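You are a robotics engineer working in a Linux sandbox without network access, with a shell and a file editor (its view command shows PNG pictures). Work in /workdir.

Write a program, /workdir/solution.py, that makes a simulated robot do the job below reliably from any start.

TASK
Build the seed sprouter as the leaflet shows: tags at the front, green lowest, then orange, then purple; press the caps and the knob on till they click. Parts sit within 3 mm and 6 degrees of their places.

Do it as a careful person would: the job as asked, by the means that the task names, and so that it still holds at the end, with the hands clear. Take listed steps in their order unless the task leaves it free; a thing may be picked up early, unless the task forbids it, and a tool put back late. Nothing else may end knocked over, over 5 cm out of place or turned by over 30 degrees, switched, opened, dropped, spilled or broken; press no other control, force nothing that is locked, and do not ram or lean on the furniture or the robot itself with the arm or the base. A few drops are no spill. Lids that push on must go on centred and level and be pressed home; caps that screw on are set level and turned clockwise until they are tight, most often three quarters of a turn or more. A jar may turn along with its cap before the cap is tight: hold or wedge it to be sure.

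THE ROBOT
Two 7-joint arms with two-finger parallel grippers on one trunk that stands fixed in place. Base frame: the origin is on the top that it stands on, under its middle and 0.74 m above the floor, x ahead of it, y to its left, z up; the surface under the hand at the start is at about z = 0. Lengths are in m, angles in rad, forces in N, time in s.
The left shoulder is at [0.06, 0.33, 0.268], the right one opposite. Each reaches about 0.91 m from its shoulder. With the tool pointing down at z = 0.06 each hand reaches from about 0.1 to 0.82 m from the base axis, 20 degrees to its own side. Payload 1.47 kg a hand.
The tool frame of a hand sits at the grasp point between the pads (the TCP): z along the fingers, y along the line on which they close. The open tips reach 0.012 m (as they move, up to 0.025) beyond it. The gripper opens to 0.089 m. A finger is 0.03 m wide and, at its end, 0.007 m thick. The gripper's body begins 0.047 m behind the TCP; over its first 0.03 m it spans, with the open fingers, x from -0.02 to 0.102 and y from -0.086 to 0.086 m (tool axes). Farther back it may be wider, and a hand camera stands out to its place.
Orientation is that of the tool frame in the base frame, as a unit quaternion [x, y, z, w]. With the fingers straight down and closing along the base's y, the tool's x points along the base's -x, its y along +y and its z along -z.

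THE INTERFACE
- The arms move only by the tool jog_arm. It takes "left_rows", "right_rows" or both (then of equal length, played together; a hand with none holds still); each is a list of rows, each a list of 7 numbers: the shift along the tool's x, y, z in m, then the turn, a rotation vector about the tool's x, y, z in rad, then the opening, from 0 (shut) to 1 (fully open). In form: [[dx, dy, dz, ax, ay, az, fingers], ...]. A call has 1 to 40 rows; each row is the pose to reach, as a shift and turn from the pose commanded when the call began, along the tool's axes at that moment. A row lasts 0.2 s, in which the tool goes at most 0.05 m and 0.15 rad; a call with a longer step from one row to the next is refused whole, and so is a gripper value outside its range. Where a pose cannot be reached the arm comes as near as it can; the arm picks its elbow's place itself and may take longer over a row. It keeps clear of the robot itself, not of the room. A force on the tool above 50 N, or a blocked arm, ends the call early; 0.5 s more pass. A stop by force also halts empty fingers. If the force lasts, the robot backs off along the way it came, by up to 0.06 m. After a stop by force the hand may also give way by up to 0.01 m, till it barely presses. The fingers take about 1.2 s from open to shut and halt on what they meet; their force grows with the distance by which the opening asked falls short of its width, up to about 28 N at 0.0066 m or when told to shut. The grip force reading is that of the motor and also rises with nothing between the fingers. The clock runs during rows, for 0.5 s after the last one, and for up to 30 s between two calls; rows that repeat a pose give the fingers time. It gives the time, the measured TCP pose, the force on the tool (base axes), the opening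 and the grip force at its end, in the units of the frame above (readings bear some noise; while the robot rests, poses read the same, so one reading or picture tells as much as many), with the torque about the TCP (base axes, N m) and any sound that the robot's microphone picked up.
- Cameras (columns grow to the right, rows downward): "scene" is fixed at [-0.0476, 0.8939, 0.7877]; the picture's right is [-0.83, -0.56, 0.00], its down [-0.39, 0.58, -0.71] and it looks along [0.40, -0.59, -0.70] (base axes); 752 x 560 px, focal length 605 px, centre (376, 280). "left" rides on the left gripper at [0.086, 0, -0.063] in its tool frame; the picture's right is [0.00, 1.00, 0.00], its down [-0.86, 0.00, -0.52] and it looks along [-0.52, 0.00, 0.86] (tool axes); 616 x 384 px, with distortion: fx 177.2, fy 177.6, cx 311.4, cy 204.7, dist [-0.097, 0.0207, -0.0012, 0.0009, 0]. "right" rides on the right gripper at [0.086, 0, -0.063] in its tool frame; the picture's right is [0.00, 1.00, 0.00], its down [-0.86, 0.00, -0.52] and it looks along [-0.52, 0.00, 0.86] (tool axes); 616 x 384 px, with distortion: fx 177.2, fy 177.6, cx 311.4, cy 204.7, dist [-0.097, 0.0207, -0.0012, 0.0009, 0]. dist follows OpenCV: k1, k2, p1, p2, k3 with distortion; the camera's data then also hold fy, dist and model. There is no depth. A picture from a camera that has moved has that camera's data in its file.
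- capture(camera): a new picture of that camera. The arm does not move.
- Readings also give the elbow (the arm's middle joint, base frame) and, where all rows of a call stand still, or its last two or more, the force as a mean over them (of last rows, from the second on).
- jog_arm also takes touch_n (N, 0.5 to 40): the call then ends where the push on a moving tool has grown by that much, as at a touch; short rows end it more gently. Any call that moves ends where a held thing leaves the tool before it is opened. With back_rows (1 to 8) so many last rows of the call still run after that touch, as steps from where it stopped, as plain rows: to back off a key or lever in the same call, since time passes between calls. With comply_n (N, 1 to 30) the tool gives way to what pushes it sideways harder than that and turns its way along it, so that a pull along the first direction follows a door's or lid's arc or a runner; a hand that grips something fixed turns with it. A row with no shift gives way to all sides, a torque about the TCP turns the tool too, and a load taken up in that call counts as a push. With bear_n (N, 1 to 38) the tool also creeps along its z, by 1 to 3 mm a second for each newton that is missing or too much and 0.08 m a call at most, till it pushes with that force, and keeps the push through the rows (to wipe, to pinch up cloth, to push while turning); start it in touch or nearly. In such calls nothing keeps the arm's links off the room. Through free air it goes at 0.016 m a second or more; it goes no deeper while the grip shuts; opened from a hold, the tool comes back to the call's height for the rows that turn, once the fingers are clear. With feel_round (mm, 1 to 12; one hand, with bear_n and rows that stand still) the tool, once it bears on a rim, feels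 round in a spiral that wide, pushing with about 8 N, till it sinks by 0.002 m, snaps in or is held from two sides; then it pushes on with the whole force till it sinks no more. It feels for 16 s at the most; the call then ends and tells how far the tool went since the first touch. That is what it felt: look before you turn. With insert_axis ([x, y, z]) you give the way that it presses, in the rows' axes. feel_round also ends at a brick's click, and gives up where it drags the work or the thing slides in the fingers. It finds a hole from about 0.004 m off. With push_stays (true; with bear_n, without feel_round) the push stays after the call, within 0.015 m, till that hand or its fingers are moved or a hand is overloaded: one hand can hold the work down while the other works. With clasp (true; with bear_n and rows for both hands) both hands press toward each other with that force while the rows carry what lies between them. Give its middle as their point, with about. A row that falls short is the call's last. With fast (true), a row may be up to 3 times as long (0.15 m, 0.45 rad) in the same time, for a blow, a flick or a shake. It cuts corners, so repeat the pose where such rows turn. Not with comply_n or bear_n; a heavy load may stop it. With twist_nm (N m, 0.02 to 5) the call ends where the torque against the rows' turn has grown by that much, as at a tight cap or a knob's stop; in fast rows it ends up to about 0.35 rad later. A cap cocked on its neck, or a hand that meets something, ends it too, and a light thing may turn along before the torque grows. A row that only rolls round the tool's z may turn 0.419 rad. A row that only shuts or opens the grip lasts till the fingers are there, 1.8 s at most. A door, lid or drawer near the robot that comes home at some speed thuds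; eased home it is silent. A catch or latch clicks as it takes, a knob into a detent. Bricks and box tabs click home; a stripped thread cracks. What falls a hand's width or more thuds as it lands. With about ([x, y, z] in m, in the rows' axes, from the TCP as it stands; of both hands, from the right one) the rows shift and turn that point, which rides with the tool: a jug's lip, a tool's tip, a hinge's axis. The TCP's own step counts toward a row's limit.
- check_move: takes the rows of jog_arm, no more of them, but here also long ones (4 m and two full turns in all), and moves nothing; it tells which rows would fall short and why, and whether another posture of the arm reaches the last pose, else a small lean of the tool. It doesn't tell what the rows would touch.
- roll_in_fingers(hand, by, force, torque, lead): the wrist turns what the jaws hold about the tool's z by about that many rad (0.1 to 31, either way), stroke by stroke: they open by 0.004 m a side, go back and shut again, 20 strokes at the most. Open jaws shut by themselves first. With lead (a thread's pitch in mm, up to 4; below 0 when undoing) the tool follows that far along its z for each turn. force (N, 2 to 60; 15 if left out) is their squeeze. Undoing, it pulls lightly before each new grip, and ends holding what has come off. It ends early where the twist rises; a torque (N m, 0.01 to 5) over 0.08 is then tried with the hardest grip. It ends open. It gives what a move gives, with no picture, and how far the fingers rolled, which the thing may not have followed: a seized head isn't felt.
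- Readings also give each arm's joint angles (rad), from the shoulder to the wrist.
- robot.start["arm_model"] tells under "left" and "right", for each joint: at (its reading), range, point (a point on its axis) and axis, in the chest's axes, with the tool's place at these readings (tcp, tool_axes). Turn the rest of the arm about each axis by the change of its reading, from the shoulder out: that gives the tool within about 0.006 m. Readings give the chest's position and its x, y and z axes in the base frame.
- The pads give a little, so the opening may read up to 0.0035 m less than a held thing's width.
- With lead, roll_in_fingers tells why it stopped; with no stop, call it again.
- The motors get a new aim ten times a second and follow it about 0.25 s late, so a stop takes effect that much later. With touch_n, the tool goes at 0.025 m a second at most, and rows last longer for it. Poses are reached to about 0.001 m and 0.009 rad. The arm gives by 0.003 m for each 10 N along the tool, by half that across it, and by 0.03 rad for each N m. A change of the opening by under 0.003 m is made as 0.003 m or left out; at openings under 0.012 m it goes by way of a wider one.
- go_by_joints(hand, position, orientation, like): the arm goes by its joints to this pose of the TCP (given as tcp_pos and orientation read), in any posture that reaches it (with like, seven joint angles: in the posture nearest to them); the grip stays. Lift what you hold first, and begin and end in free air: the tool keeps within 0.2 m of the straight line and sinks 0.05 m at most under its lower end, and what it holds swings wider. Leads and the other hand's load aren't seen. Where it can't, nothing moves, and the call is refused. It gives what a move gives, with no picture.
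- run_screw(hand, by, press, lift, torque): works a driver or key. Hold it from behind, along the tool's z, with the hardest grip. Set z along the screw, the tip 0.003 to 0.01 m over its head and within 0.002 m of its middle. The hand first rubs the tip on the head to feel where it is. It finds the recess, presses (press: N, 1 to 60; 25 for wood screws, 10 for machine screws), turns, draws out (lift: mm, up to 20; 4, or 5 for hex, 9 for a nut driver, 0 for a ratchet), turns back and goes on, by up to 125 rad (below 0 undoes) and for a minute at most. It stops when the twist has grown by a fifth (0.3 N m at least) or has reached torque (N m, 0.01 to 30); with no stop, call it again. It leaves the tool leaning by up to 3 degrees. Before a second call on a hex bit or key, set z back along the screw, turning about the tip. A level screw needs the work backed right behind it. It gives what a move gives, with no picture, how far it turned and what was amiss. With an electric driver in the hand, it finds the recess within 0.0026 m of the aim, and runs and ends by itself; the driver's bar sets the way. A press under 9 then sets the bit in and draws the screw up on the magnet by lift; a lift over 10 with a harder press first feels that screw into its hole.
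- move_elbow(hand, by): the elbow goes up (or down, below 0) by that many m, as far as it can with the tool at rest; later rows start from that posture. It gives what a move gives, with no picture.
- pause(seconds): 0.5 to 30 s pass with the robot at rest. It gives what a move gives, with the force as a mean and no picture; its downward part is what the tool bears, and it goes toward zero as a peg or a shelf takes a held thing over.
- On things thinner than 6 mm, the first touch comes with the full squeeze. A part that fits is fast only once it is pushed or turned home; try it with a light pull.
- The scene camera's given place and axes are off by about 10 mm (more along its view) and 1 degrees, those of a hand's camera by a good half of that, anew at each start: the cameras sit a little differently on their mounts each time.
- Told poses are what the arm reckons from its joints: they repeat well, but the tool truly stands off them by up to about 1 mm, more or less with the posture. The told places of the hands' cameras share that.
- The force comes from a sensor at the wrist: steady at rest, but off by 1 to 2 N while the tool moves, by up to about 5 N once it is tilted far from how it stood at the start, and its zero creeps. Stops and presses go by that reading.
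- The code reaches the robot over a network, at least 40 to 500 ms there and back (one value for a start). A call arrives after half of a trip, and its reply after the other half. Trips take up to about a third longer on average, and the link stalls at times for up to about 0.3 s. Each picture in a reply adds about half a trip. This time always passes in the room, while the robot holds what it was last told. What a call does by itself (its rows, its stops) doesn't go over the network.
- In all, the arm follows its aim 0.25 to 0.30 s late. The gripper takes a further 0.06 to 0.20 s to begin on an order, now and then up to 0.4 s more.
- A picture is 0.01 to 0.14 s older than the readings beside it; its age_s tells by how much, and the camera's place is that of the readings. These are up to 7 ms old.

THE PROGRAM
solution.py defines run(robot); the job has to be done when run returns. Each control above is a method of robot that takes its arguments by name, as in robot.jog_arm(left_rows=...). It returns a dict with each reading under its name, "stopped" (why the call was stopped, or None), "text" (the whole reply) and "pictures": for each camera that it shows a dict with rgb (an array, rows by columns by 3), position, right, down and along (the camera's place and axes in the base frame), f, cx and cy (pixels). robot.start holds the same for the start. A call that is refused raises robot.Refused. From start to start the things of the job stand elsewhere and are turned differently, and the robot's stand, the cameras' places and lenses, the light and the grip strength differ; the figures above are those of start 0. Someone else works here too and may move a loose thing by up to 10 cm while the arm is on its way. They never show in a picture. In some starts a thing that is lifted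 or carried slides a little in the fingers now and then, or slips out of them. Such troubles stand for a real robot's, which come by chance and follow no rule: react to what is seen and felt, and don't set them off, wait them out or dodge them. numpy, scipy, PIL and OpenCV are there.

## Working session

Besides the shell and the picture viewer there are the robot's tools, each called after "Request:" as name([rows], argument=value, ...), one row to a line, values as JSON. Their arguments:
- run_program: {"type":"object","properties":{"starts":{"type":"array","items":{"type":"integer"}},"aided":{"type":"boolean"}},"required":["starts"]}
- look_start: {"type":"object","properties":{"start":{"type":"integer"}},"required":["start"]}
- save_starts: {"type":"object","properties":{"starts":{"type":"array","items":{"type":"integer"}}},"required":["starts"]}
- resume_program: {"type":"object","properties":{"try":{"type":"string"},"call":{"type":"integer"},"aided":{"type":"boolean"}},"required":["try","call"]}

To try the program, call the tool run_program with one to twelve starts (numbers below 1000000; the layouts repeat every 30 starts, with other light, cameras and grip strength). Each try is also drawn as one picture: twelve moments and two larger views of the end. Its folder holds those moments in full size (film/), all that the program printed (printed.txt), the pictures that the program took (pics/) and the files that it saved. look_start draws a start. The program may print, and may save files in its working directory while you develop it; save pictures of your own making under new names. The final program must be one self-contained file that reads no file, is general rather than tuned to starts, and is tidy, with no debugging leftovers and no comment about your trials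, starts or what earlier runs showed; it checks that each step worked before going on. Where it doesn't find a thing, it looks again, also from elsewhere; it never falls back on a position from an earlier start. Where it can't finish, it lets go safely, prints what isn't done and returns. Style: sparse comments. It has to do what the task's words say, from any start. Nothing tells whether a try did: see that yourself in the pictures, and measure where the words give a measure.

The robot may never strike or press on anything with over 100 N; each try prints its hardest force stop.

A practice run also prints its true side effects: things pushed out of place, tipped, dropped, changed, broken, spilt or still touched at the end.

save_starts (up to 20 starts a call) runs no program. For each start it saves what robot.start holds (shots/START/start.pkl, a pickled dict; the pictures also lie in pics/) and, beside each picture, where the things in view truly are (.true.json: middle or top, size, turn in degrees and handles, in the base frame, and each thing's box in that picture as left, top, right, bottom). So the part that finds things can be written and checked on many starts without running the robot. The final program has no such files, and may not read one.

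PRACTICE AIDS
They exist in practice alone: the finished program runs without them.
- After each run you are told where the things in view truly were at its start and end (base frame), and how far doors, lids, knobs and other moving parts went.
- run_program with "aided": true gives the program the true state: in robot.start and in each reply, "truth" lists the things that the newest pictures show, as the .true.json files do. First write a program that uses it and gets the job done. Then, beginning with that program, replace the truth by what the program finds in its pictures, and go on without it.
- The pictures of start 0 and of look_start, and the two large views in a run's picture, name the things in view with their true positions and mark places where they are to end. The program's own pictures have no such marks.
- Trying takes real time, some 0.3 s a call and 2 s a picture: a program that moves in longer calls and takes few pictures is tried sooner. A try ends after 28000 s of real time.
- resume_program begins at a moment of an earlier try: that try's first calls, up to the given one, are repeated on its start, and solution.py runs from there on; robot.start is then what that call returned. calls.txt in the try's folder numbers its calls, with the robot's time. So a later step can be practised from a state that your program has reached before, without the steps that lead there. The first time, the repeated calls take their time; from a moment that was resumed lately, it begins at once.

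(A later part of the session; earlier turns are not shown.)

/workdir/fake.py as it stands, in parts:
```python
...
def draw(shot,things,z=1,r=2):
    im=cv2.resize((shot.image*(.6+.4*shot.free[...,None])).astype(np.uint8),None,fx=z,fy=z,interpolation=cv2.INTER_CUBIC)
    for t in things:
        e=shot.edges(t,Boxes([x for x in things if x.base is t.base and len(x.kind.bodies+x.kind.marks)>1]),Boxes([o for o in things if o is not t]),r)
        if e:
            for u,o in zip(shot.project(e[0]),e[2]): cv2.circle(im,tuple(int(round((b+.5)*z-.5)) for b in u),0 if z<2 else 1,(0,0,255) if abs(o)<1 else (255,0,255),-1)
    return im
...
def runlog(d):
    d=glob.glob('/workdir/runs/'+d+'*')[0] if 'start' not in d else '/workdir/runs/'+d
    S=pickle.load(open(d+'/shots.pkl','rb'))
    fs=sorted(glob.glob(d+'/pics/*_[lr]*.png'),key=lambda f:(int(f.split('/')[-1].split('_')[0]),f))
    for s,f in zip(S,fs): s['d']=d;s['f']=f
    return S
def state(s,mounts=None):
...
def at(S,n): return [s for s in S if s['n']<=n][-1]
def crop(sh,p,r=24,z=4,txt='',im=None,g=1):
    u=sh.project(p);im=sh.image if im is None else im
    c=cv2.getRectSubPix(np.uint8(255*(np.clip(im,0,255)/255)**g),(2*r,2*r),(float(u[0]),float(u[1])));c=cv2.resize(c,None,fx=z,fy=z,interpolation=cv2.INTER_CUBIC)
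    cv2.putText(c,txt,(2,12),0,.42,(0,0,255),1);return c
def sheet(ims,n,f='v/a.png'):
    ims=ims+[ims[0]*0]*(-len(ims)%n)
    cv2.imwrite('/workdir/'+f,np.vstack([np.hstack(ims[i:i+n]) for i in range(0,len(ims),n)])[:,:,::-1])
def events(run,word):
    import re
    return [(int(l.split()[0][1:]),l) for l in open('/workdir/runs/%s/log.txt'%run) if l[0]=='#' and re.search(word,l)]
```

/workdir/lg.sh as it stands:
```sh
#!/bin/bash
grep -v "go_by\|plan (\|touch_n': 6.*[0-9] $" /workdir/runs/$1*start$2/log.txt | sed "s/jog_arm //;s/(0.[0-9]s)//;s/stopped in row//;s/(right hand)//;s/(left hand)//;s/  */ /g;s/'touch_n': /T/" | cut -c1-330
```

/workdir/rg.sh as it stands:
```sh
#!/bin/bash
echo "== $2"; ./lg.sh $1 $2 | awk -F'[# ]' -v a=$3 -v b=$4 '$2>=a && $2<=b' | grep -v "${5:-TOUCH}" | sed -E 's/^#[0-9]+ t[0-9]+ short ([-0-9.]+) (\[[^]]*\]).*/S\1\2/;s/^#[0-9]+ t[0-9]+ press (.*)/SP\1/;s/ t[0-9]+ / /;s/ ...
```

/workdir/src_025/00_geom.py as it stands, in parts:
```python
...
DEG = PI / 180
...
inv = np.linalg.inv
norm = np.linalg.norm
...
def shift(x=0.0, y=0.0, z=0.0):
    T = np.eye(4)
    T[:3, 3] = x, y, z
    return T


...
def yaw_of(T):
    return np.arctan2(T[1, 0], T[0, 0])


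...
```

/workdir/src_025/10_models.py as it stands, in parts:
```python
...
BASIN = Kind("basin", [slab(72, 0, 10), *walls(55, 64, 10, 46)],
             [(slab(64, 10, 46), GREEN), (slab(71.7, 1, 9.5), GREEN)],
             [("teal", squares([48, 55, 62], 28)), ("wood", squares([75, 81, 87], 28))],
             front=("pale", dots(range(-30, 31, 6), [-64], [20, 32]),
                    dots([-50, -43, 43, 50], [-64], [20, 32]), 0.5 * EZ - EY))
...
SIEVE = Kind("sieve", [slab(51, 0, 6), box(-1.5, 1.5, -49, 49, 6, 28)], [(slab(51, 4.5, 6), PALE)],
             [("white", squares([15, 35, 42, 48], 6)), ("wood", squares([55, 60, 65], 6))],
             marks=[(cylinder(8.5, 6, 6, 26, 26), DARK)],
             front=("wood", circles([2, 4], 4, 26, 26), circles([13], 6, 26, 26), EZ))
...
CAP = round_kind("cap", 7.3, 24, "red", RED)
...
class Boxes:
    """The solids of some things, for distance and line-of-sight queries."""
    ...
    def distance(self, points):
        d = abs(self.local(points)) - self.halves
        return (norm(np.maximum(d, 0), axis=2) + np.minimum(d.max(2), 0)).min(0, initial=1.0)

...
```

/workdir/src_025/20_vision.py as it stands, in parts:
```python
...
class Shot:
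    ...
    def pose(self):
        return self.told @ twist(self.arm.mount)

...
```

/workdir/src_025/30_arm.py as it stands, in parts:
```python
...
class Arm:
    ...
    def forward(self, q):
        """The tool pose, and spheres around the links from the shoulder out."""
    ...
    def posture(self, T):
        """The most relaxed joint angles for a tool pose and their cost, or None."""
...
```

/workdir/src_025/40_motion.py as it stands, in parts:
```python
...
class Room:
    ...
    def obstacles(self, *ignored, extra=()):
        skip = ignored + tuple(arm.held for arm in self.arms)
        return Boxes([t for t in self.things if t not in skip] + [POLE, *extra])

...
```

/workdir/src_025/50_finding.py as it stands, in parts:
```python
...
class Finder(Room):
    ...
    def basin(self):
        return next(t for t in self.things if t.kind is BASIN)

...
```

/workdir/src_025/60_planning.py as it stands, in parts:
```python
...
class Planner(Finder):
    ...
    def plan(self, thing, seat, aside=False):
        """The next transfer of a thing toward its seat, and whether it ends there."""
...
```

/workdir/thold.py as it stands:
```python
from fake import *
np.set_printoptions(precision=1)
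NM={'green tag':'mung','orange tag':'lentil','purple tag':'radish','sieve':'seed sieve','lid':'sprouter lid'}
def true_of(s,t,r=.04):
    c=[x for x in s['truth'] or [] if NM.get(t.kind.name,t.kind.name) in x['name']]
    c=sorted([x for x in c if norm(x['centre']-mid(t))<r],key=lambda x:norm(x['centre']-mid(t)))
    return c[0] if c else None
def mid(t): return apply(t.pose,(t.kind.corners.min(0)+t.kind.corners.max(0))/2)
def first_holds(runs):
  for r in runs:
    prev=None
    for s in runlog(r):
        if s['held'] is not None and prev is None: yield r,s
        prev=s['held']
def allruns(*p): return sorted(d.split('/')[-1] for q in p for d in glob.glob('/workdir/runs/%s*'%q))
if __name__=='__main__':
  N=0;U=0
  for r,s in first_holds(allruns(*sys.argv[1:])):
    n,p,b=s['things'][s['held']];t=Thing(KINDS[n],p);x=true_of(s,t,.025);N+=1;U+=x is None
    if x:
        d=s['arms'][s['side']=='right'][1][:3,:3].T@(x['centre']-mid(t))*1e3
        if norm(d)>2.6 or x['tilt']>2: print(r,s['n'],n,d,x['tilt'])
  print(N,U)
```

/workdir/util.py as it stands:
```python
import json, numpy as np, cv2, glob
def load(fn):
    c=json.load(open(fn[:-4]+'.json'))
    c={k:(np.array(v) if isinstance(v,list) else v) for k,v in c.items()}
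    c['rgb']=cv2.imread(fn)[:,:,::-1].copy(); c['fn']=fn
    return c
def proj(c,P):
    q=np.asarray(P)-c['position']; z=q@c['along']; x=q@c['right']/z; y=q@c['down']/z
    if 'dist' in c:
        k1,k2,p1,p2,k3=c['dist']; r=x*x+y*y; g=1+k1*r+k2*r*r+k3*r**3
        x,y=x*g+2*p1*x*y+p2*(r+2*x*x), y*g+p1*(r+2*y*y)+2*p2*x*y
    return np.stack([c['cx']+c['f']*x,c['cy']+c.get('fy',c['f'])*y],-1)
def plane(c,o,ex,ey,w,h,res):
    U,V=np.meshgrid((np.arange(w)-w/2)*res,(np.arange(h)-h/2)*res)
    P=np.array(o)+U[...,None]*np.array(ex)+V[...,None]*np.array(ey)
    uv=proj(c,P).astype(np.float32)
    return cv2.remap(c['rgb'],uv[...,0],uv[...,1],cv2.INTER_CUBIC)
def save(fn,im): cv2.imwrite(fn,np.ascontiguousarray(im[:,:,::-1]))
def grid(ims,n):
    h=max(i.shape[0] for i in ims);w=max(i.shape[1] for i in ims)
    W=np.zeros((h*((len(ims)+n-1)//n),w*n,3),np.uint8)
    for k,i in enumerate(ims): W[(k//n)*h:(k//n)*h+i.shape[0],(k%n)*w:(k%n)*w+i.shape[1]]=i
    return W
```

```bash
cd /workdir && ./rg.sh 025 31 445 480 XXX | cut -c1-250; cat fake.py; ls runs/025_start31 runs/025_start31/film; sed -n '462,467p' runs/025_start31/calls.txt | cut -c1-300
```

```text
== 31
#446 refine basin 0.837 [ 0.11 0.04 -0.71]
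#446 confirm 0.616 [ 1.53 1.85 4.3 47.53 -21.73 -16.99]
#449 right {T4} pos [392.6 77.3 165.5] F [-0.5, 0.8, 0.9] w 0.0 17 : TOUCH
#449 TAP -1.0
#450 plan cap left 0.008 True [0.42 0.05 0.11]
#452 rate cap 0.76 [375.27 400.59 12. ] 
#452 mouth 0.082 False 0.159
#452 seen 24.009 3.142
#452 plan cap left 1.574 False [ 0.46 -0.09 0.01]
#454 rate cap 0.682 [375.03 399.42 12. ] 
#454 mouth 0.177 True 0.16
#454 seen 1.197 0.008
#456 refine cap 0.933 [ -0.4 0.49 -16.01]
#465 left {T2} pos [464.3 -83.1 26.3] F [1.2, 0.2, 0.8] w 0.015 the left forearm leant on something, up to 17 N / 22 : TOUCH
#465 down 0.184
#467 plan cap left 0.936 False [0.23 0.07 0. ]
#471 rate cap 0.873 [ 454.96 -100.7 7.3 ] 
#471 seen 5.089 0.007
#473 refine cap 0.929 [0.46 0. 0. ]
from util import *
import pickle,time,sys
exec(''.join(open(f).read() for f in sorted(glob.glob('/workdir/src/*.py'))))
np.set_printoptions(precision=4,suppress=True,linewidth=170)
class Fake:
    class Refused(Exception): pass
    def __init__(s,n): s.start=pickle.load(open(f'/workdir/shots/{n%30}/start.pkl','rb'))
def truth(s):
    T={}
    for f in glob.glob(f'/workdir/shots/{s%30}/pics/*.true.json'):
        for t in json.load(open(f))['things']:
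            t['pose']=flat(*t['centre'],t['yaw']*DEG)
            if 'tray' in t['name']: t['pose']=t['pose']@shift(y=.0125)
            T[(t['name'],tuple(t['centre']))]=t
    return list(T.values())
def mkshots(W,S):
    out=[]
    for side,pic,st in S:
        for a,(q,p,w) in zip(W.arms,st): a.q,a.pose,a.width=q,p,w;a.aim=p;a.opening=w
        a=W.arms[side=='right'];o=W.other(a)
        out.append(Shot(pic,a,np.vstack([a.forward(a.q)[1],o.balls(o.q),a.column,o.column])))
    return out
def draw(shot,things,z=1,r=2):
    im=cv2.resize((shot.image*(.6+.4*shot.free[...,None])).astype(np.uint8),None,fx=z,fy=z,interpolation=cv2.INTER_CUBIC)
    for t in things:
        e=shot.edges(t,Boxes([x for x in things if x.base is t.base and len(x.kind.bodies+x.kind.marks)>1]),Boxes([o for o in things if o is not t]),r)
        if e:
            for u,o in zip(shot.project(e[0]),e[2]): cv2.circle(im,tuple(int(round((b+.5)*z-.5)) for b in u),0 if z<2 else 1,(0,0,255) if abs(o)<1 else (255,0,255),-1)
    return im
KINDS={k.name:k for k in KIT+TAGS+[DIVIDER]}
def runlog(d):
    d=glob.glob('/workdir/runs/'+d+'*')[0] if 'start' not in d else '/workdir/runs/'+d
    S=pickle.load(open(d+'/shots.pkl','rb'))
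    fs=sorted(glob.glob(d+'/pics/*_[lr]*.png'),key=lambda f:(int(f.split('/')[-1].split('_')[0]),f))
    for s,f in zip(S,fs): s['d']=d;s['f']=f
    return S
def state(s,mounts=None):
    W=Builder(Fake(int(s['d'].split('start')[-1])));W.note=print
    for a,m in zip(W.arms,mounts or s['mounts']): a.mount=m
    pic=dict(s['pic']);pic['rgb']=cv2.imread(s['f'])[:,:,::-1].copy()
    W.things=[Thing(KINDS[n],p) for n,p,b in s['things']]
    for t,(n,p,b) in zip(W.things,s['things']):
        if b!=n: t.base=next(x for x in W.things if x.kind.name==b)
    sh=mkshots(W,[(s['side'],pic,s['arms'])])[0]
    if s['held'] is not None: sh.arm.held=W.things[s['held']];sh.arm.hold=inv(sh.arm.pose)@sh.arm.held.pose
    W.table=s.get('table') if s.get('table') is not None else np.float32([[0,-.6],[.75,-.6],[.75,.7],[0,.7]])[:,None]
    return W,sh
def at(S,n): return [s for s in S if s['n']<=n][-1]
def crop(sh,p,r=24,z=4,txt='',im=None,g=1):
    u=sh.project(p);im=sh.image if im is None else im
    c=cv2.getRectSubPix(np.uint8(255*(np.clip(im,0,255)/255)**g),(2*r,2*r),(float(u[0]),float(u[1])));c=cv2.resize(c,None,fx=z,fy=z,interpolation=cv2.INTER_CUBIC)
    cv2.putText(c,txt,(2,12),0,.42,(0,0,255),1);return c
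def sheet(ims,n,f='v/a.png'):
    ims=ims+[ims[0]*0]*(-len(ims)%n)
    cv2.imwrite('/workdir/'+f,np.vstack([np.hstack(ims[i:i+n]) for i in range(0,len(ims),n)])[:,:,::-1])
def events(run,word):
    import re
    return [(int(l.split()[0][1:]),l) for l in open('/workdir/runs/%s/log.txt'%run) if l[0]=='#' and re.search(word,l)]
runs/025_start31:
calls.txt
film
film.png
log.txt
pics
printed.txt
shots.pkl
solution.py

runs/025_start31/film:
00_0s.png
01_40s.png
02_108s.png
03_138s.png
04_206s.png
05_311s.png
06_444s.png
07_614s.png
08_844s.png
09_990s.png
10_1158s.png
11_1335s.png
462 1030.2 s jog_arm
463 1038.9 s jog_arm
464 1039.7 s jog_arm
465 1044.7 s jog_arm
466 1045.9 s jog_arm
467 1047.8 s jog_arm
```

```bash
cd /workdir && cat > t.py <<'EOF'
from thold import *
S=runlog('025_start31');s=at(S,456);W,sh=state(s);a=W.arms[0]
t=min([t for t in W.things if t.kind is CAP],key=lambda t:norm(t.middle-[.375,.4,0]))
for x in W.things:
    if x.base.kind is BASIN: print(x.kind.name,x.middle*1e3)
t.checked=True
p,l=W.plan(t,W.basin.pose@shift(.026,.026,.114));T=p.goal@inv(p.hold);print(p.cost,T[:3,3]*1e3,T[:3,:3].round(2).tolist())
q,c=a.posture(T);print(q);B=a.forward(q)[1];print(B*1e3);print((W.obstacles(t).distance(B[:,:3])-B[:,3])*1e3)
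print([(x.kind.name,round((Boxes([x]).distance(B[:,:3])-B[:,3]).min()*1e3)) for x in W.things])
EOF
python3 t.py
```

```text
basin [392.7  77.4  23. ]
tray [392.7  77.4  60. ]
sieve [392.7  77.4  57. ]
cap [418.8  51.5  56. ]
green tag [314.5  77.1  64. ]
divider [392.7  77.4  60. ]
tray [392.7  77.4  95. ]
sieve [392.7  77.4  92. ]
cap [418.8  51.5  91. ]
orange tag [314.5  77.1  99. ]
divider [392.7  77.4  95. ]
tray [392.7  77.4 130. ]
sieve [392.7  77.4 127. ]
1.569200745716205 [460.4 -82.1  26.1] [[-0.26, -0.87, -0.42], [-0.46, 0.5, -0.73], [0.85, 0.0, -0.53]]
[ 0.5  0.8  0.   1.7  1.2  1.1 -2.5]
[[ 60.  329.9 267.8  85. ]
 [122.3 297.9 339.2  85. ]
 [184.5 265.9 410.6  85. ]
 [275.6 218.7 440.3 115. ]
 [368.9 170.  426.3  90. ]
 [415.1 145.5 353.1  75. ]
 [461.3 121.  279.8  75. ]
 [507.5  96.6 206.6  75. ]
 [570.6 108.9 163.9  55. ]
 [540.9  57.5 126.8  55. ]]
[217.6 201.8 202.6 191.8 187.5 127.3  54.3   4.5  10.9  18.8]
[('leaflet', 11), ('basin', 62), ('lid', 217), ('rack', 292), ('divider', 396), ('purple tag', 337), ('knob', 289), ('cap', 294), ('tray', 46), ('sieve', 60), ('cap', 72), ('green tag', 156), ('divider', 102), ('tray', 32), ('sieve', 46), ('cap', 62), ('orange tag', 139), ('divider', 77), ('tray', 4), ('sieve', 20)]
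```

```bash
cd /workdir && ./rg.sh 025 59 356 497 | cut -c1-420; ./rg.sh 025 38 274 318 | cut -c1-300
```

```text
== 59
#357 refine basin 0.857 [-0.28 -0.34 -0.56]
#357 confirm 0.924 [-0.01 0.59 0.02 0.81 2.44 -3.67]
#357 plan sieve right 5.002 True [ 0.5 -0.06 0.11]
#361 rate sieve 0.933 [ 169.66 -245.34 14. ] 
#361 seen 0.29 0.001
#363 refine sieve 0.982 [ 0.19 -0.02 2.95]
#371 hold 0.529 [-0.06 5.62 8.13]
#371 refine basin 0.953 [-0.08 2.77 0.1 ]
#373 hold 0.514 [-1.3 8.18 -2.98]
#373 refine basin 0.952 [-0.14 -0.11 0.45]
S23.619[0.52 0.31] S23.019[ 0.32 -1.49] S23.519[0.02 1.01] S23.319[-0.68 -0.19] S23.219[ 0.82 -0.89] S23.419[1.52 1.21] #388 hold 0.592 [ -0.83 10.8 -11.17]
#388 refine basin 0.0 [ 0. -0. -0.]
#392 rate tray 0.598 [499.24 -62.42 130. ] 
#394 hold 0.489 [-3.54 11.83 7.2 ]
#394 refine basin 0.947 [ 0.14 -0.11 -0.51]
S21.687[0.75 0.15] S21.187[ 0.55 -1.15] S21.887[0.95 1.25] S21.287[-0.25 -0.25] S21.487[-0.05 1.25] S20.687[-0.25 -1.05] S19.987[ 0.05 -2.55] S21.387[0.65 2.25] S20.587[ 2.25 -1.05] S20.087[ 1.15 -1.85] S21.487[-0.45 2.15] S19.687[-1.35 -2.05] S20.587[2.15 0.65] S20.287[-1.65 0.05] #423 TROUBLE the sieve does not go in
#427 down 7.787
#429 plan sieve left 0.096 True [ 0.5 -0.06 0.11]
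#432 rate sieve 0.471 [498.63 175.4 14. ] 
#432 face sieve False 1 
#440 face sieve False 5 
#440 seen 1.43 0.001
#442 refine sieve 0.655 [-0.03 0.07 -0.52]
#449 hold 0.646 [-0.78 0.67 -0.58]
#449 refine basin 0.831 [ 0.31 -1.07 0.63]
S37.427[0.11 0.2 ] S37.027[-0.19 -0.8 ] S36.727[0.21 1.7 ] S37.227[-0.49 0.7 ] S37.227[ 1.71 -0.1 ] S37.227[1.41 1.4 ] #464 hold 0.658 [ 6.83 0.59 -2.81]
#464 refine basin 0.871 [-0.16 -0.24 0.21]
#466 hold 0.643 [-2.11 0.34 -6.54]
#466 refine basin 0.88 [ 0.01 0.13 -0.58]
#468 hold 0.637 [ 7.63 -0.19 -7.93]
#468 refine basin 0.864 [-0.5 -0.03 -0.17]
#470 hold 0.685 [-4.33 0.22 -7.7 ]
#470 refine basin 0.857 [0.8 0.16 0.1 ]
#470 TROUBLE the sieve cannot be lined up
#474 down 0.221
#476 plan sieve left 0.394 True [ 0.5 -0.06 0.11]
#478 rate sieve 0.911 [499.11 180.32 14. ] 
#478 seen 5.389 0.005
#480 refine sieve 0.954 [-0.18 0.6 -2.49]
#487 hold 0.766 [-0.73 0.26 -2.29]
#487 refine basin 0.863 [-0.25 -0.18 -0.06]
S0.041[ 0.31 -0.11] #492 refine basin 0.921 [ 0.04 -0.12 -0.35]
#492 confirm 0.607 [ 2.52 2.76 9.55 -18.2 -7.96 -35.31]
#495 TAP -0.3
#496 plan cap left 0.133 True [ 0.47 -0.09 0.11]
== 38
#276 rate sieve 0.904 [137.28 183.95 14. ] 
#276 seen 68.758 0.003
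#276 plan sieve left 2.062 True [0.45 0.17 0.08]
#280 rate sieve 0.89 [137.42 183.3 14. ] 
#280 seen 0.66 0.002
#282 refine sieve 0.942 [ 0.11 -0.67 -2.3 ]
#290 hold 0.543 [ 3.32 10.05 -3.14]
#290 refine basin 0.82 [-0.54 -0.53 -0.04]
#292 hold 0.485 [-1.56 1.38 0.73]
#292 refine basin 0.833 [-0.03 0. -0.02]
#294 left {T3.5} pos [442.9 165.3 121.3] F [0, -0.9, -0.2] w 0.003 
#295 left {T3.5} pos [442.9 165.7 120. ] F [0.1, -0.9, -0.4] w 0.003 
S-7.198[-0.11 0.63] #295 TROUBLE the sieve meets no seat
#299 left {T2} pos [203. 99.9 41. ] F [0.1, -0.6, 0.1] w 0.003 
#299 down -8.198
#301 plan sieve right 0.407 True [0.45 0.17 0.08]
#305 rate sieve 0.977 [198.27 100.03 14. ] 
#305 seen 1.732 0.001
#307 refine sieve 0.969 [-0.1 0.48 -3.19]
#315 hold 0.769 [-0.9 0.44 -3.16]
#315 refine basin 0.937 [0.05 0.83 0.14]
S-0.339[0.7 0.23] 
```

```bash
cd /workdir && cat > t.py <<'EOF'
from thold import *
ims=[]
for r,ns in (('025_start59',(371,394,432,449)),('025_start38',(290,292))):
  S=runlog(r)
  for n in ns:
    s=at(S,n);W,sh=state(s);a=sh.arm
    t=a.held or min([t for t in W.things if t.kind is SIEVE],key=lambda t:norm(t.middle-[.5,.175,0]))
    x=true_of(s,t,.05)
    print(r,n,x and (a.pose[:3,:3].T@(x['centre']-mid(t))*1e3,(x['centre']-mid(t))*1e3,x['tilt'],x['yaw'],yaw_of(t.pose)/DEG),'tool tilt',np.arccos(-a.pose[2,2])/DEG,(inv(t.pose)@a.pose)[:3,3]*1e3)
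    ims.append(draw(sh,[t],1))
sheet(ims,2)
EOF
python3 t.py
```

```text
025_start59 371 (array([-6. ,  0.1,  0.5]), array([-0.1,  4.7, -3.9]), 20, -180.0, np.float64(-179.9605395445968)) tool tilt 35.12602355531441 [ 0.  -9.1 38.8]
025_start59 394 (array([-4.6, -0.4, -9.9]), array([0.4, 9.5, 5.4]), 18, 180.0, np.float64(179.7769253470979)) tool tilt 35.697493532747814 [  0.  -15.   47.9]
025_start59 432 (array([-11.7,  -0.2,   0.1]), array([-10.,   6.,   0.]), 0, -120.0, np.float64(-120.00000000000001)) tool tilt 0.353613562811686 [  0.6 -54.4 151. ]
025_start59 449 (array([-10.9,   0.3,   0.4]), array([-0.4, 10.9, -0.5]), 0, -180.0, np.float64(-179.92842829686742)) tool tilt 0.41828697853205765 [-0.   0.1 35.1]
025_start38 290 (array([-1.8, -0.1, -0.5]), array([1.5, 0.2, 1.1]), 0, -80.0, np.float64(-80.10925457477877)) tool tilt 20.013889500793496 [-0.  -2.7 38.6]
025_start38 292 (array([ -5. ,  -0. , -10.1]), array([ 1.2,  0.2, 11.2]), 0, -80.0, np.float64(-80.0861073331381)) tool tilt 20.04027116169713 [ 0.  -3.  49.2]
```

View /workdir/v/a.png

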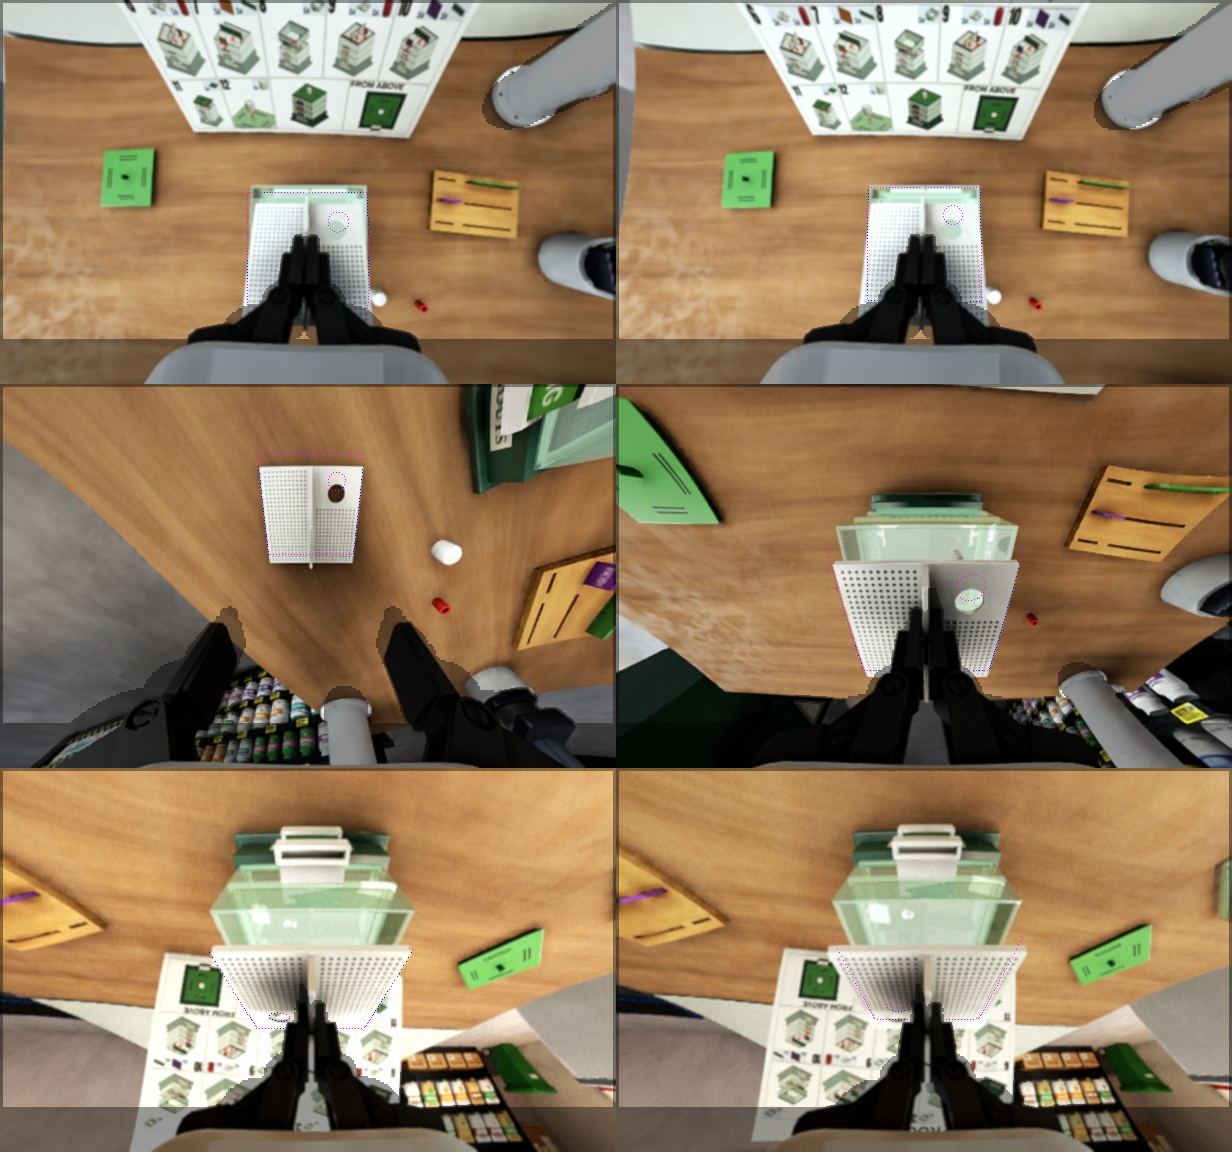

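```bash
cd /workdir && for s in 31 49 59; do ./rg.sh 025 $s 0 160 | grep -E "mouth|down|plan cap" | tr '\n' ';' | cut -c1-900; echo; done; ./rg.sh 025 59 496 530; cat > t.py <<'EOF'
from thold import *
ims=[]
for r in ('025_start31','025_start49','025_start59'):
  S=runlog(r)
  for n,l in events(r,'mouth')[:3]+([(n,l) for n,l in events(r,'rate cap') if 497<n<530] if '59' in r else []):
    s=at(S,n);W,sh=state(s);a=sh.arm
    t=min([t for t in W.things if t.kind is CAP],key=lambda t:norm(t.middle-a.pose[:3,3]))
    ims.append(crop(sh,t.middle,24,6,r[-2:]+' '+str(n)+' '+' '.join(l.split()[3:6])))
sheet(ims,5)
EOF
python3 t.py
```

```text
#46 mouth 1.005 False 0.168;#56 down 0.0;#76 mouth 0.642 True 0.252;#76 plan cap left 3.516 False [0.45 0.39 0.01];#89 down -0.0;#91 plan cap left 0.851 False [0.2 0.1 0. ];#103 down -0.528;#110 mouth 1.22 False 0.206;#110 plan cap left 1.138 False [0.38 0.39 0.01];#124 down -0.2;#126 plan cap left 1.137 False [ 0.2 -0.1 0. ];#142 down -0.803;#146 mouth 1.052 False 0.151;#146 plan cap left 1.018 False [0.38 0.39 0.01];#159 down -0.2;

#46 mouth 0.222 False 0.147;#46 plan cap right 1.096 False [ 0.34 -0.29 0.01];#58 down -0.1;#60 plan cap right 1.197 False [ 0.35 -0.3 0. ];#75 down -0.543;#79 mouth 0.736 True 0.22;#79 plan cap left 3.382 False [0.51 0.32 0.01];#91 down -0.001;#93 plan cap left 1.022 False [0.53 0.33 0. ];#106 down 0.941;#110 mouth 0.63 False 0.213;#110 plan cap left 1.851 False [0.33 0.41 0.01];#122 down -0.299;#124 plan cap left 1.826 False [0.25 0.15 0. ];#137 down 0.258;

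#45 mouth 1.013 False 0.145;#64 mouth 1.007 False 0.163;#66 mouth 0.658 False 0.222;#66 plan cap right 1.539 False [ 0.36 -0.09 0.01];#78 down -0.1;#80 plan cap right 1.099 False [0.3 0.07 0. ];#94 down 0.106;#100 mouth 0.935 False 0.133;#100 plan cap right 1.91 False [0.48 0.1 0. ];#113 down -0.35;#118 mouth 0.166 False 0.13;#118 plan cap left 1.18 False [ 0.35 -0.03 0. ];#132 down -0.599;

== 59
#496 plan cap left 0.133 True [ 0.47 -0.09 0.11]
#498 rate cap 0.858 [298.98 75.63 12. ] 
#498 mouth 0.03 False 0.146
#498 seen 24.03 3.142
#498 plan cap left 1.255 False [0.42 0.14 0.01]
#501 rate cap 0.0 [299.04 74.64 12. ] 
#501 FELL [298.98 75.63 24. ]
#503 overlook 0.299 0.076 
#503 looks (0.62, [299, 76, 12]) (0.21, [293, 73, 7]) (0.19, [311, 76, 7])
#511 looks (0.77, [300, 76, 12]) (0.21, [300, 72, 7]) (0, [350, -77, 7])
#511 EXAMINE 4 0.973
#511 find_part [299. 76. 12.] tilt 0 err [-1. -0. 0.] true tilt 180 (6.8s)
#513 rate cap 0.0 [298.81 74.94 12. ] 
#513 FELL [299.41 75.92 0. ]
#515 overlook 0.299 0.076 
#515 looks (0.74, [299, 76, 12]) (0.21, [299, 82, 7]) (0.19, [299, 64, 7])
#523 looks (0.78, [299, 75, 12]) (0.18, [296, 75, 7]) (0, [350, -77, 7])
#523 EXAMINE 4 0.985
#523 find_part [299. 76. 12.] tilt 0 err [-1. -0. 0.] true tilt 180 (6.7s)
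#525 rate cap 0.849 [299.31 76.12 12. ] 
#525 mouth 0.157 False 0.145
#525 seen 0.593 1.023
#525 plan cap left 1.256 False [0.42 0.14 0.01]
#527 rate cap 0.0 [298.75 74.92 12. ] 
#527 FELL [299.31 76.12 24. ]
#529 overlook 0.299 0.076 
#529 looks (0.44, [299, 76, 12]) (0.17, [293, 70, 7]) (0.13, [308, 82, 7])
```

View /workdir/v/a.png

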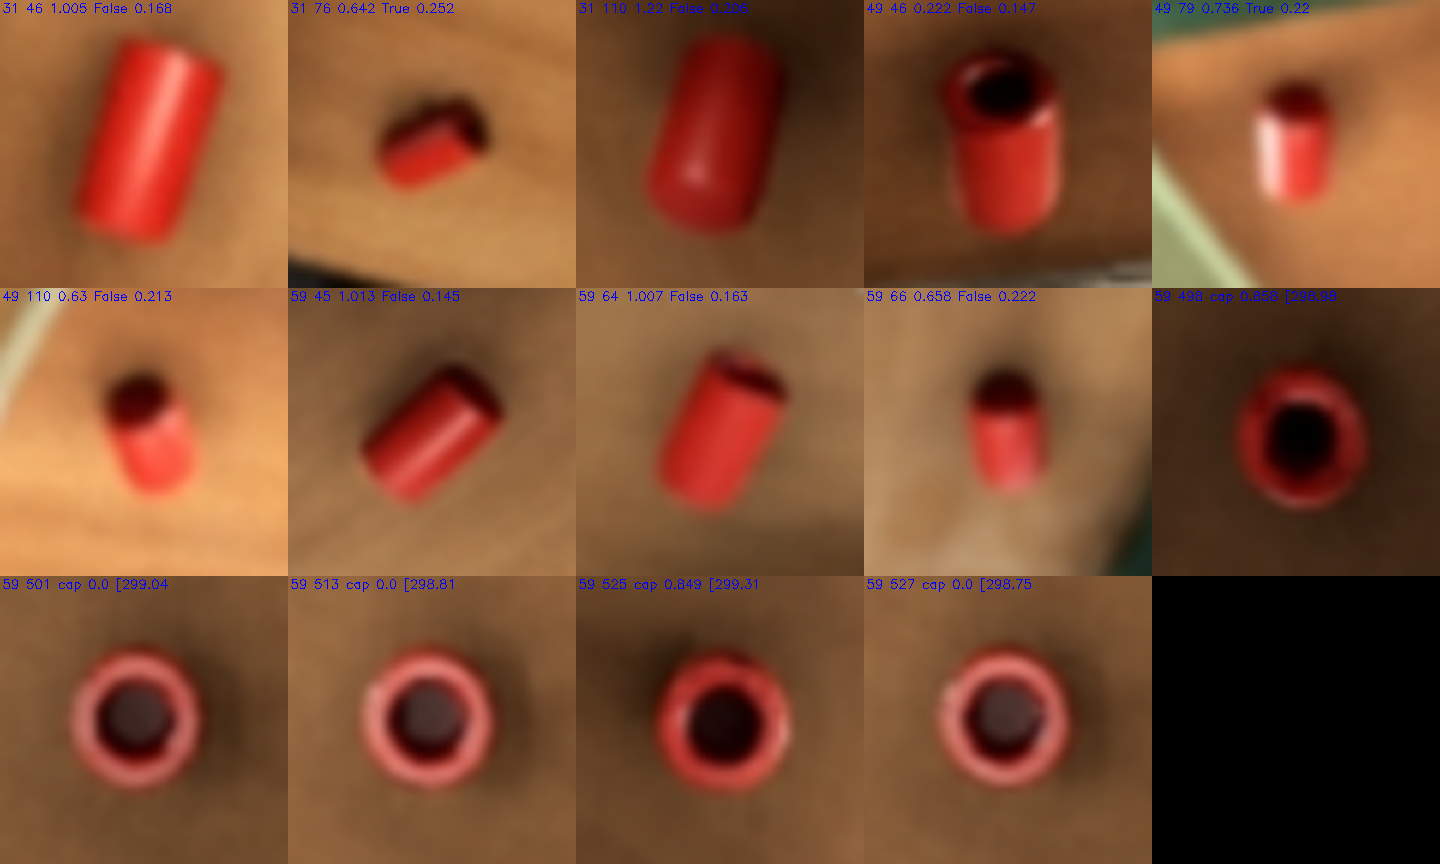

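```bash
cd /workdir && ./rg.sh 025 51 575 660 "TOUCH\|looks\|overlook\|FELL" | cut -c1-200 | head -60; cat tmouth.py; cat dev_chk.py
```

```text
== 51
#577 hold 0.806 [-0.39 0.01 -0.29]
#577 refine basin 0.961 [0.36 0.17 0.16]
S0.39[0.42 0.21] #582 refine basin 0.974 [-0.37 -0.05 -1.02]
#582 confirm 0.635 [ 0.23 -0.92 -0.22 32.25 17.93 -7.85]
#582 plan cap left 5.334 False [ 0.26 -0.02 0.01]
#585 rate cap 0.836 [149.04 307.33 7.3 ] 
#585 seen 0.968 0.026
#586 left {} pos [182.6 307.7 97. ] F [0.1, -0.3, -0.9] w 0.034 stops so far: 1 / 8 : the arm was blocked (arm near the robot's body)
#586 TROUBLE the left arm did not arrive ( 8 : the arm was blocked (arm near the robot's body); the commanded pose is now the measured one)
#586 plan cap left 6.349 False [ 0.26 -0.02 0.01]
#587 left {} pos [231.8 306.9 214.7] F [0.2, 0, -0.1] w 0.089 stops so far: 1
#588 rate cap 0.837 [148.58 307.31 7.3 ] 
#588 seen 0.867 0.034
#589 left {} pos [180. 306. 93.5] F [-0.6, -0.1, -0.2] w 0.035 stops so far: 2 / 8 : the arm was blocked (arm near the robot's body)
#589 TROUBLE the left arm did not arrive ( 8 : the arm was blocked (arm near the robot's body); the commanded pose is now the measured one)
#590 left {} pos [160.6 307.5 327.7] F [-0.4, 0.2, 0] w 0.035 stops so far: 2
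#592 left {} pos [231.4 306.9 204. ] F [-0.1, -0.3, -0.3] w 0.088 stops so far: 2
#593 rate cap 0.809 [148.88 306.62 7.3 ] 
#593 rate cap 0.806 [151.75 306.57 11.77] 
#593 rate cap 0.794 [149.5 306.36 8.38] 
#593 rate cap 0.79 [150.27 306.44 9.51] 
#593 rate cap 0.795 [152.31 306.19 12.63] 
#593 rate cap 0.787 [149.03 306.3 7.69] 
#593 rate cap 0.79 [149.14 306.22 7.82] 
#593 rate cap 0.805 [149.17 306.27 7.84] 
#593 rate cap 0.804 [152.39 306.32 12.86] 
#593 rate cap 0.806 [150.08 306.48 9.22] 
#593 rate cap 0.802 [149.83 306.32 8.88] 
#593 rate cap 0.79 [149.2 306.4 7.87] 
#593 rate cap 0.809 [151.65 306.54 11.63] 
#593 rate cap 0.782 [148.58 306.47 6.94] 
#593 rate cap 0.783 [151.01 306.24 10.72] 
#593 rate cap 0.812 [148.74 306.37 7.24] 
#593 rate cap 0.8 [151.32 306.61 11.13] 
#593 rate cap 0.804 [149.32 306.16 8.13] 
#593 rate cap 0.808 [154.77 306.04 16.51] 
#593 rate cap 0.804 [147.24 306.39 4.94] 
#593 rate cap 0.795 [151.55 306.35 11.57] 
#593 rate cap 0.79 [146.89 306.6 4.52] 
#593 rate cap 0.795 [152.05 306.49 12.28] 
#593 rate cap 0.795 [152.85 306.59 13.59] 
#593 rate cap 0.808 [151.61 306.55 11.57] 
#593 rate cap 0.81 [152.36 306.25 12.82] 
#593 rate cap 0.812 [148.87 306.66 7.3 ] 
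#593 rate cap 0.806 [151.12 306.35 10.91] 
#593 rate cap 0.796 [150.18 306.41 9.42] 
#593 rate cap 0.791 [150.38 306.47 9.69] 
#593 rate cap 0.8 [151.91 306.45 12.16] 
#593 rate cap 0.786 [148.73 306.2 7.28] 
#593 rate cap 0.793 [149.15 306.38 7.89] 
#593 rate cap 0.805 [148.89 306.19 7.5 ] 
#593 rate cap 0.804 [151.84 306.37 12.06] 
#593 rate cap 0.805 [150.25 306.36 9.54] 
#593 rate cap 0.794 [150.1 306.12 9.36] 
#593 rate cap 0.79 [149.48 306.23 8.36] 
#593 rate cap 0.803 [150.56 306.45 10.04] 
#593 rate cap 0.779 [148.26 306.18 6.56] 
#593 rate cap 0.784 [151.77 306.3 11.95] 
#593 rate cap 0.814 [149.87 306.52 8.96] 
from fake import *
import re
def cases(runs):
  for r in runs:
    S=runlog(r);R=dict(events(r,'rate cap'))
    for n,l in events(r,'mouth'):
        s=at(S,n);W,sh=state(s);p=np.array([float(x) for x in R[n].split('[')[1].split(']')[0].split()])*MM
        c=min([t for t in W.things if t.kind is CAP],key=lambda t:norm(t.middle-p));adjust([[c]],[sh],W.rest([c]),(7,4,2,2))
        yield r,n,s,W,sh,c
if __name__=='__main__':
    sheet([crop(sh,c.middle,18,3,'%s#%d'%(r[9:],n),g=.7) for r,n,s,W,sh,c in cases(['016_start2','016_start3','016_start5','016_start6'])],12)

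def _run(robot):
    W=Builder(robot);rng=np.random.default_rng(0);out=[];L,R=W.arms
    for a in W.arms: a.move(raised(a.aim,max(.36-a.aim[2,3],0)))
    for arm,bear,N in ((L,None,260),(R,45,110),(R,85,150)):
        if bear: W.travel(L,tool_down(*(L.shoulder[:2]+.38*np.array([np.cos(bear*DEG),np.sin(bear*DEG)])),.36,bear*DEG))
        home=tool_down(.36,.15,.36,0);home=tool_down(.36,.15,.36,np.arctan2(*(home[:2,3]-arm.shoulder[:2])[::-1]))
        W.travel(arm,home)
        n=0
        while n<N:
            b=rng.uniform(-100,60 if arm is L else 10)*DEG;d=np.array([np.cos(b),np.sin(b),0])
            tilt=rng.choice([0,.35,.61,.9]);side=rng.integers(2)
            yaw=b+side*PI+rng.uniform(-1,1)*(PI/2 if tilt==0 else 1.2)
            O=pinch(flat(*L.shoulder[:2],.007+rng.choice([0,.045,.07]),yaw),tilt*(1 if side else -1))
            if O[:3,2]@d>1e-6: O=pinch(flat(*L.shoulder[:2],.007+rng.choice([0,.045,.07]),yaw),-tilt*(1 if side else -1))
            P=[shift(*d*r)@O for r in np.arange(.225,.05,-.005)]
            f=arm.posture(P[0])
            if not f: continue
            pre=[arm.forward(q)[0] for q in np.linspace(arm.q,f[0],6)[1:-1]]
            rows=[untwist(inv(arm.aim)@T).tolist()+[.38] for T in pre+P]
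            try: r=robot.r.check_move(**{arm.side+'_rows':rows})
            except robot.Refused as e: print(e);n+=20;continue
            out.append((arm.side,L.q,P,r['text'],{k:v for k,v in r.items() if k not in('text','pictures','truth')}));n+=1
    pickle.dump(out,open('chk.pkl','wb'));print(out[0][3][:700],out[0][4].keys())
```

View /workdir/runs/025_start51/film.png

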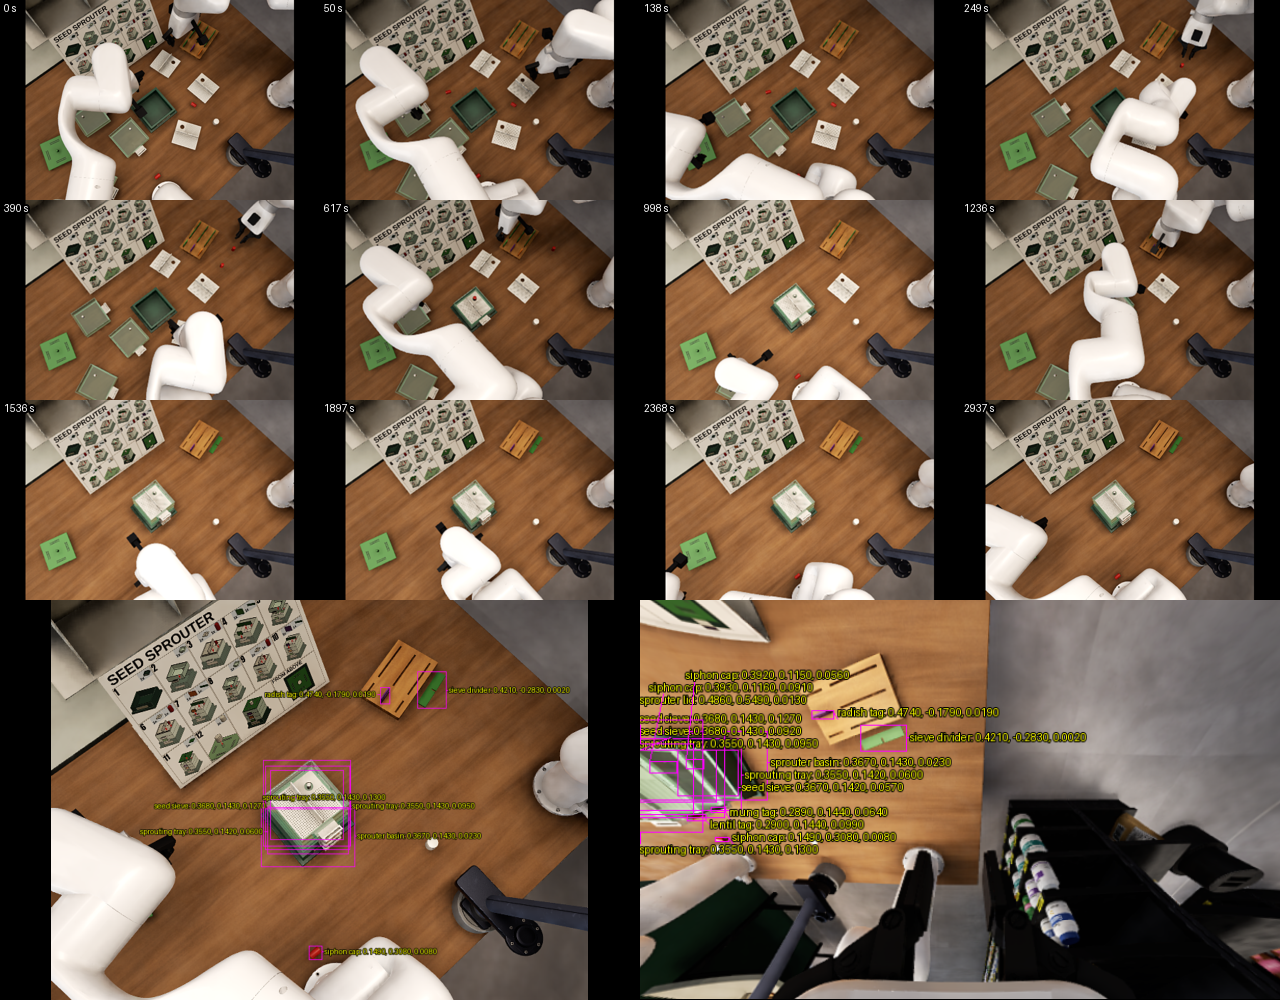

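```bash
cd /workdir && cat tchk2.py; ./rg.sh 025 51 575 800 "TOUCH\|looks\|overlook\|FELL\|rate\|TROUBLE\|seen" | grep -E "plan|blocked" | cut -c1-100 | head -30
```

```text
import io,contextlib
with contextlib.redirect_stdout(io.StringIO()): from tchk import *
for key in sorted({d[:2] for d in D}):
  X=[]
  for d in D:
    if d[:2]!=key: continue
    T=d[2];h=L.hand(T,.0888);l=d[5];v=(T[:3,3]-L.shoulder)[:2]
    g=[ball_gap(h,L.column),ball_gap(h,L.stand[-1:]),ball_gap(l[4:],L.stand[-1:]),ball_gap(h,l[:3]-[0,0,0,.02])]
    if g[0]>.021: X.append([np.arctan2(v[1],v[0])/DEG]+[x*1000 for x in g])
  print(key,*['%d:%d/%d/%d'%tuple(x[:4]) for x in sorted(X)])
#582 plan cap left 5.334 False [ 0.26 -0.02 0.01]
#586 left {} pos [182.6 307.7 97. ] F [0.1, -0.3, -0.9] w 0.034 stops so far: 1 / 8 : the arm was bl
#586 plan cap left 6.349 False [ 0.26 -0.02 0.01]
#589 left {} pos [180. 306. 93.5] F [-0.6, -0.1, -0.2] w 0.035 stops so far: 2 / 8 : the arm was blo
#596 plan cap right 5.601 False [ 0.26 -0.02 0.01]
#600 right {} pos [181. 305. 91.5] F [-0.5, -0.4, -2.1] w 0.035 stops so far: 3 / 9 : the arm was bl
#600 plan cap left 7.83 False [ 0.34 -0.02 0.01]
#604 left {} pos [178.6 305.9 92. ] F [0.2, 0.3, -0.1] w 0.035 stops so far: 4 / 8 : the arm was blo
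#604 plan cap right 7.864 False [ 0.34 -0.02 0.01]
#608 right {} pos [183. 305.3 93.1] F [-0.6, -0.1, -1.9] w 0.035 stops so far: 5 / 9 : the arm was b
#617 plan cap left 8.934 False [ 0.34 -0.02 0.01]
#621 left {} pos [176.9 298.7 103.8] F [-0.7, -0.2, -0.3] w 0.035 stops so far: 6 / 39 : the arm was
#621 plan cap right 8.794 False [ 0.34 -0.02 0.01]
#626 right {} pos [184.1 305.7 91.7] F [-1.1, -0.5, -2.3] w 0.035 stops so far: 7 / 8 : the arm was 
#626 plan cap left 9.97 False [ 0.34 -0.02 0.01]
#631 left {} pos [181.2 306. 94.3] F [-0.4, 0.1, -0.1] w 0.035 stops so far: 8 / 8 : the arm was blo
#644 plan cap right 10.372 False [ 0.34 -0.02 0.01]
#648 right {} pos [178. 300.1 111.1] F [-2.2, 0.4, -2.3] w 0.035 stops so far: 9 / 20 : the arm was 
#648 plan cap left 10.991 False [ 0.34 -0.02 0.01]
#653 left {} pos [179.4 298.1 109.5] F [-0.3, 0.1, -0.3] w 0.035 stops so far: 10 / 39 : the arm was
#653 plan cap left 11.915 False [ 0.34 -0.02 0.01]
#657 left {} pos [179.5 303. 92.3] F [-0.4, -0.3, -0.2] w 0.035 stops so far: 11 / 8 : the arm was b
#664 plan cap right 12.202 False [ 0.34 -0.02 0.01]
#668 right {} pos [182.4 306.6 92.2] F [-1.9, -0.4, -2.5] w 0.034 stops so far: 12 / 9 : the arm was
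#668 plan cap left 13.125 False [ 0.34 -0.02 0.01]
#672 left {} pos [180.4 299.5 111.5] F [-0.6, 0.3, -0.2] w 0.035 stops so far: 13 / 39 : the arm was
#672 plan cap left 14.235 False [ 0.34 -0.02 0.01]
#676 left {} pos [180.5 304. 94.4] F [-0.6, -0.2, -0.2] w 0.035 stops so far: 14 / 8 : the arm was b
#684 plan cap right 13.861 False [ 0.34 -0.02 0.01]
#689 right {} pos [180.1 299.6 116.9] F [-1.9, -0.5, -2.5] w 0.035 stops so far: 15 / 24 : the arm w
```

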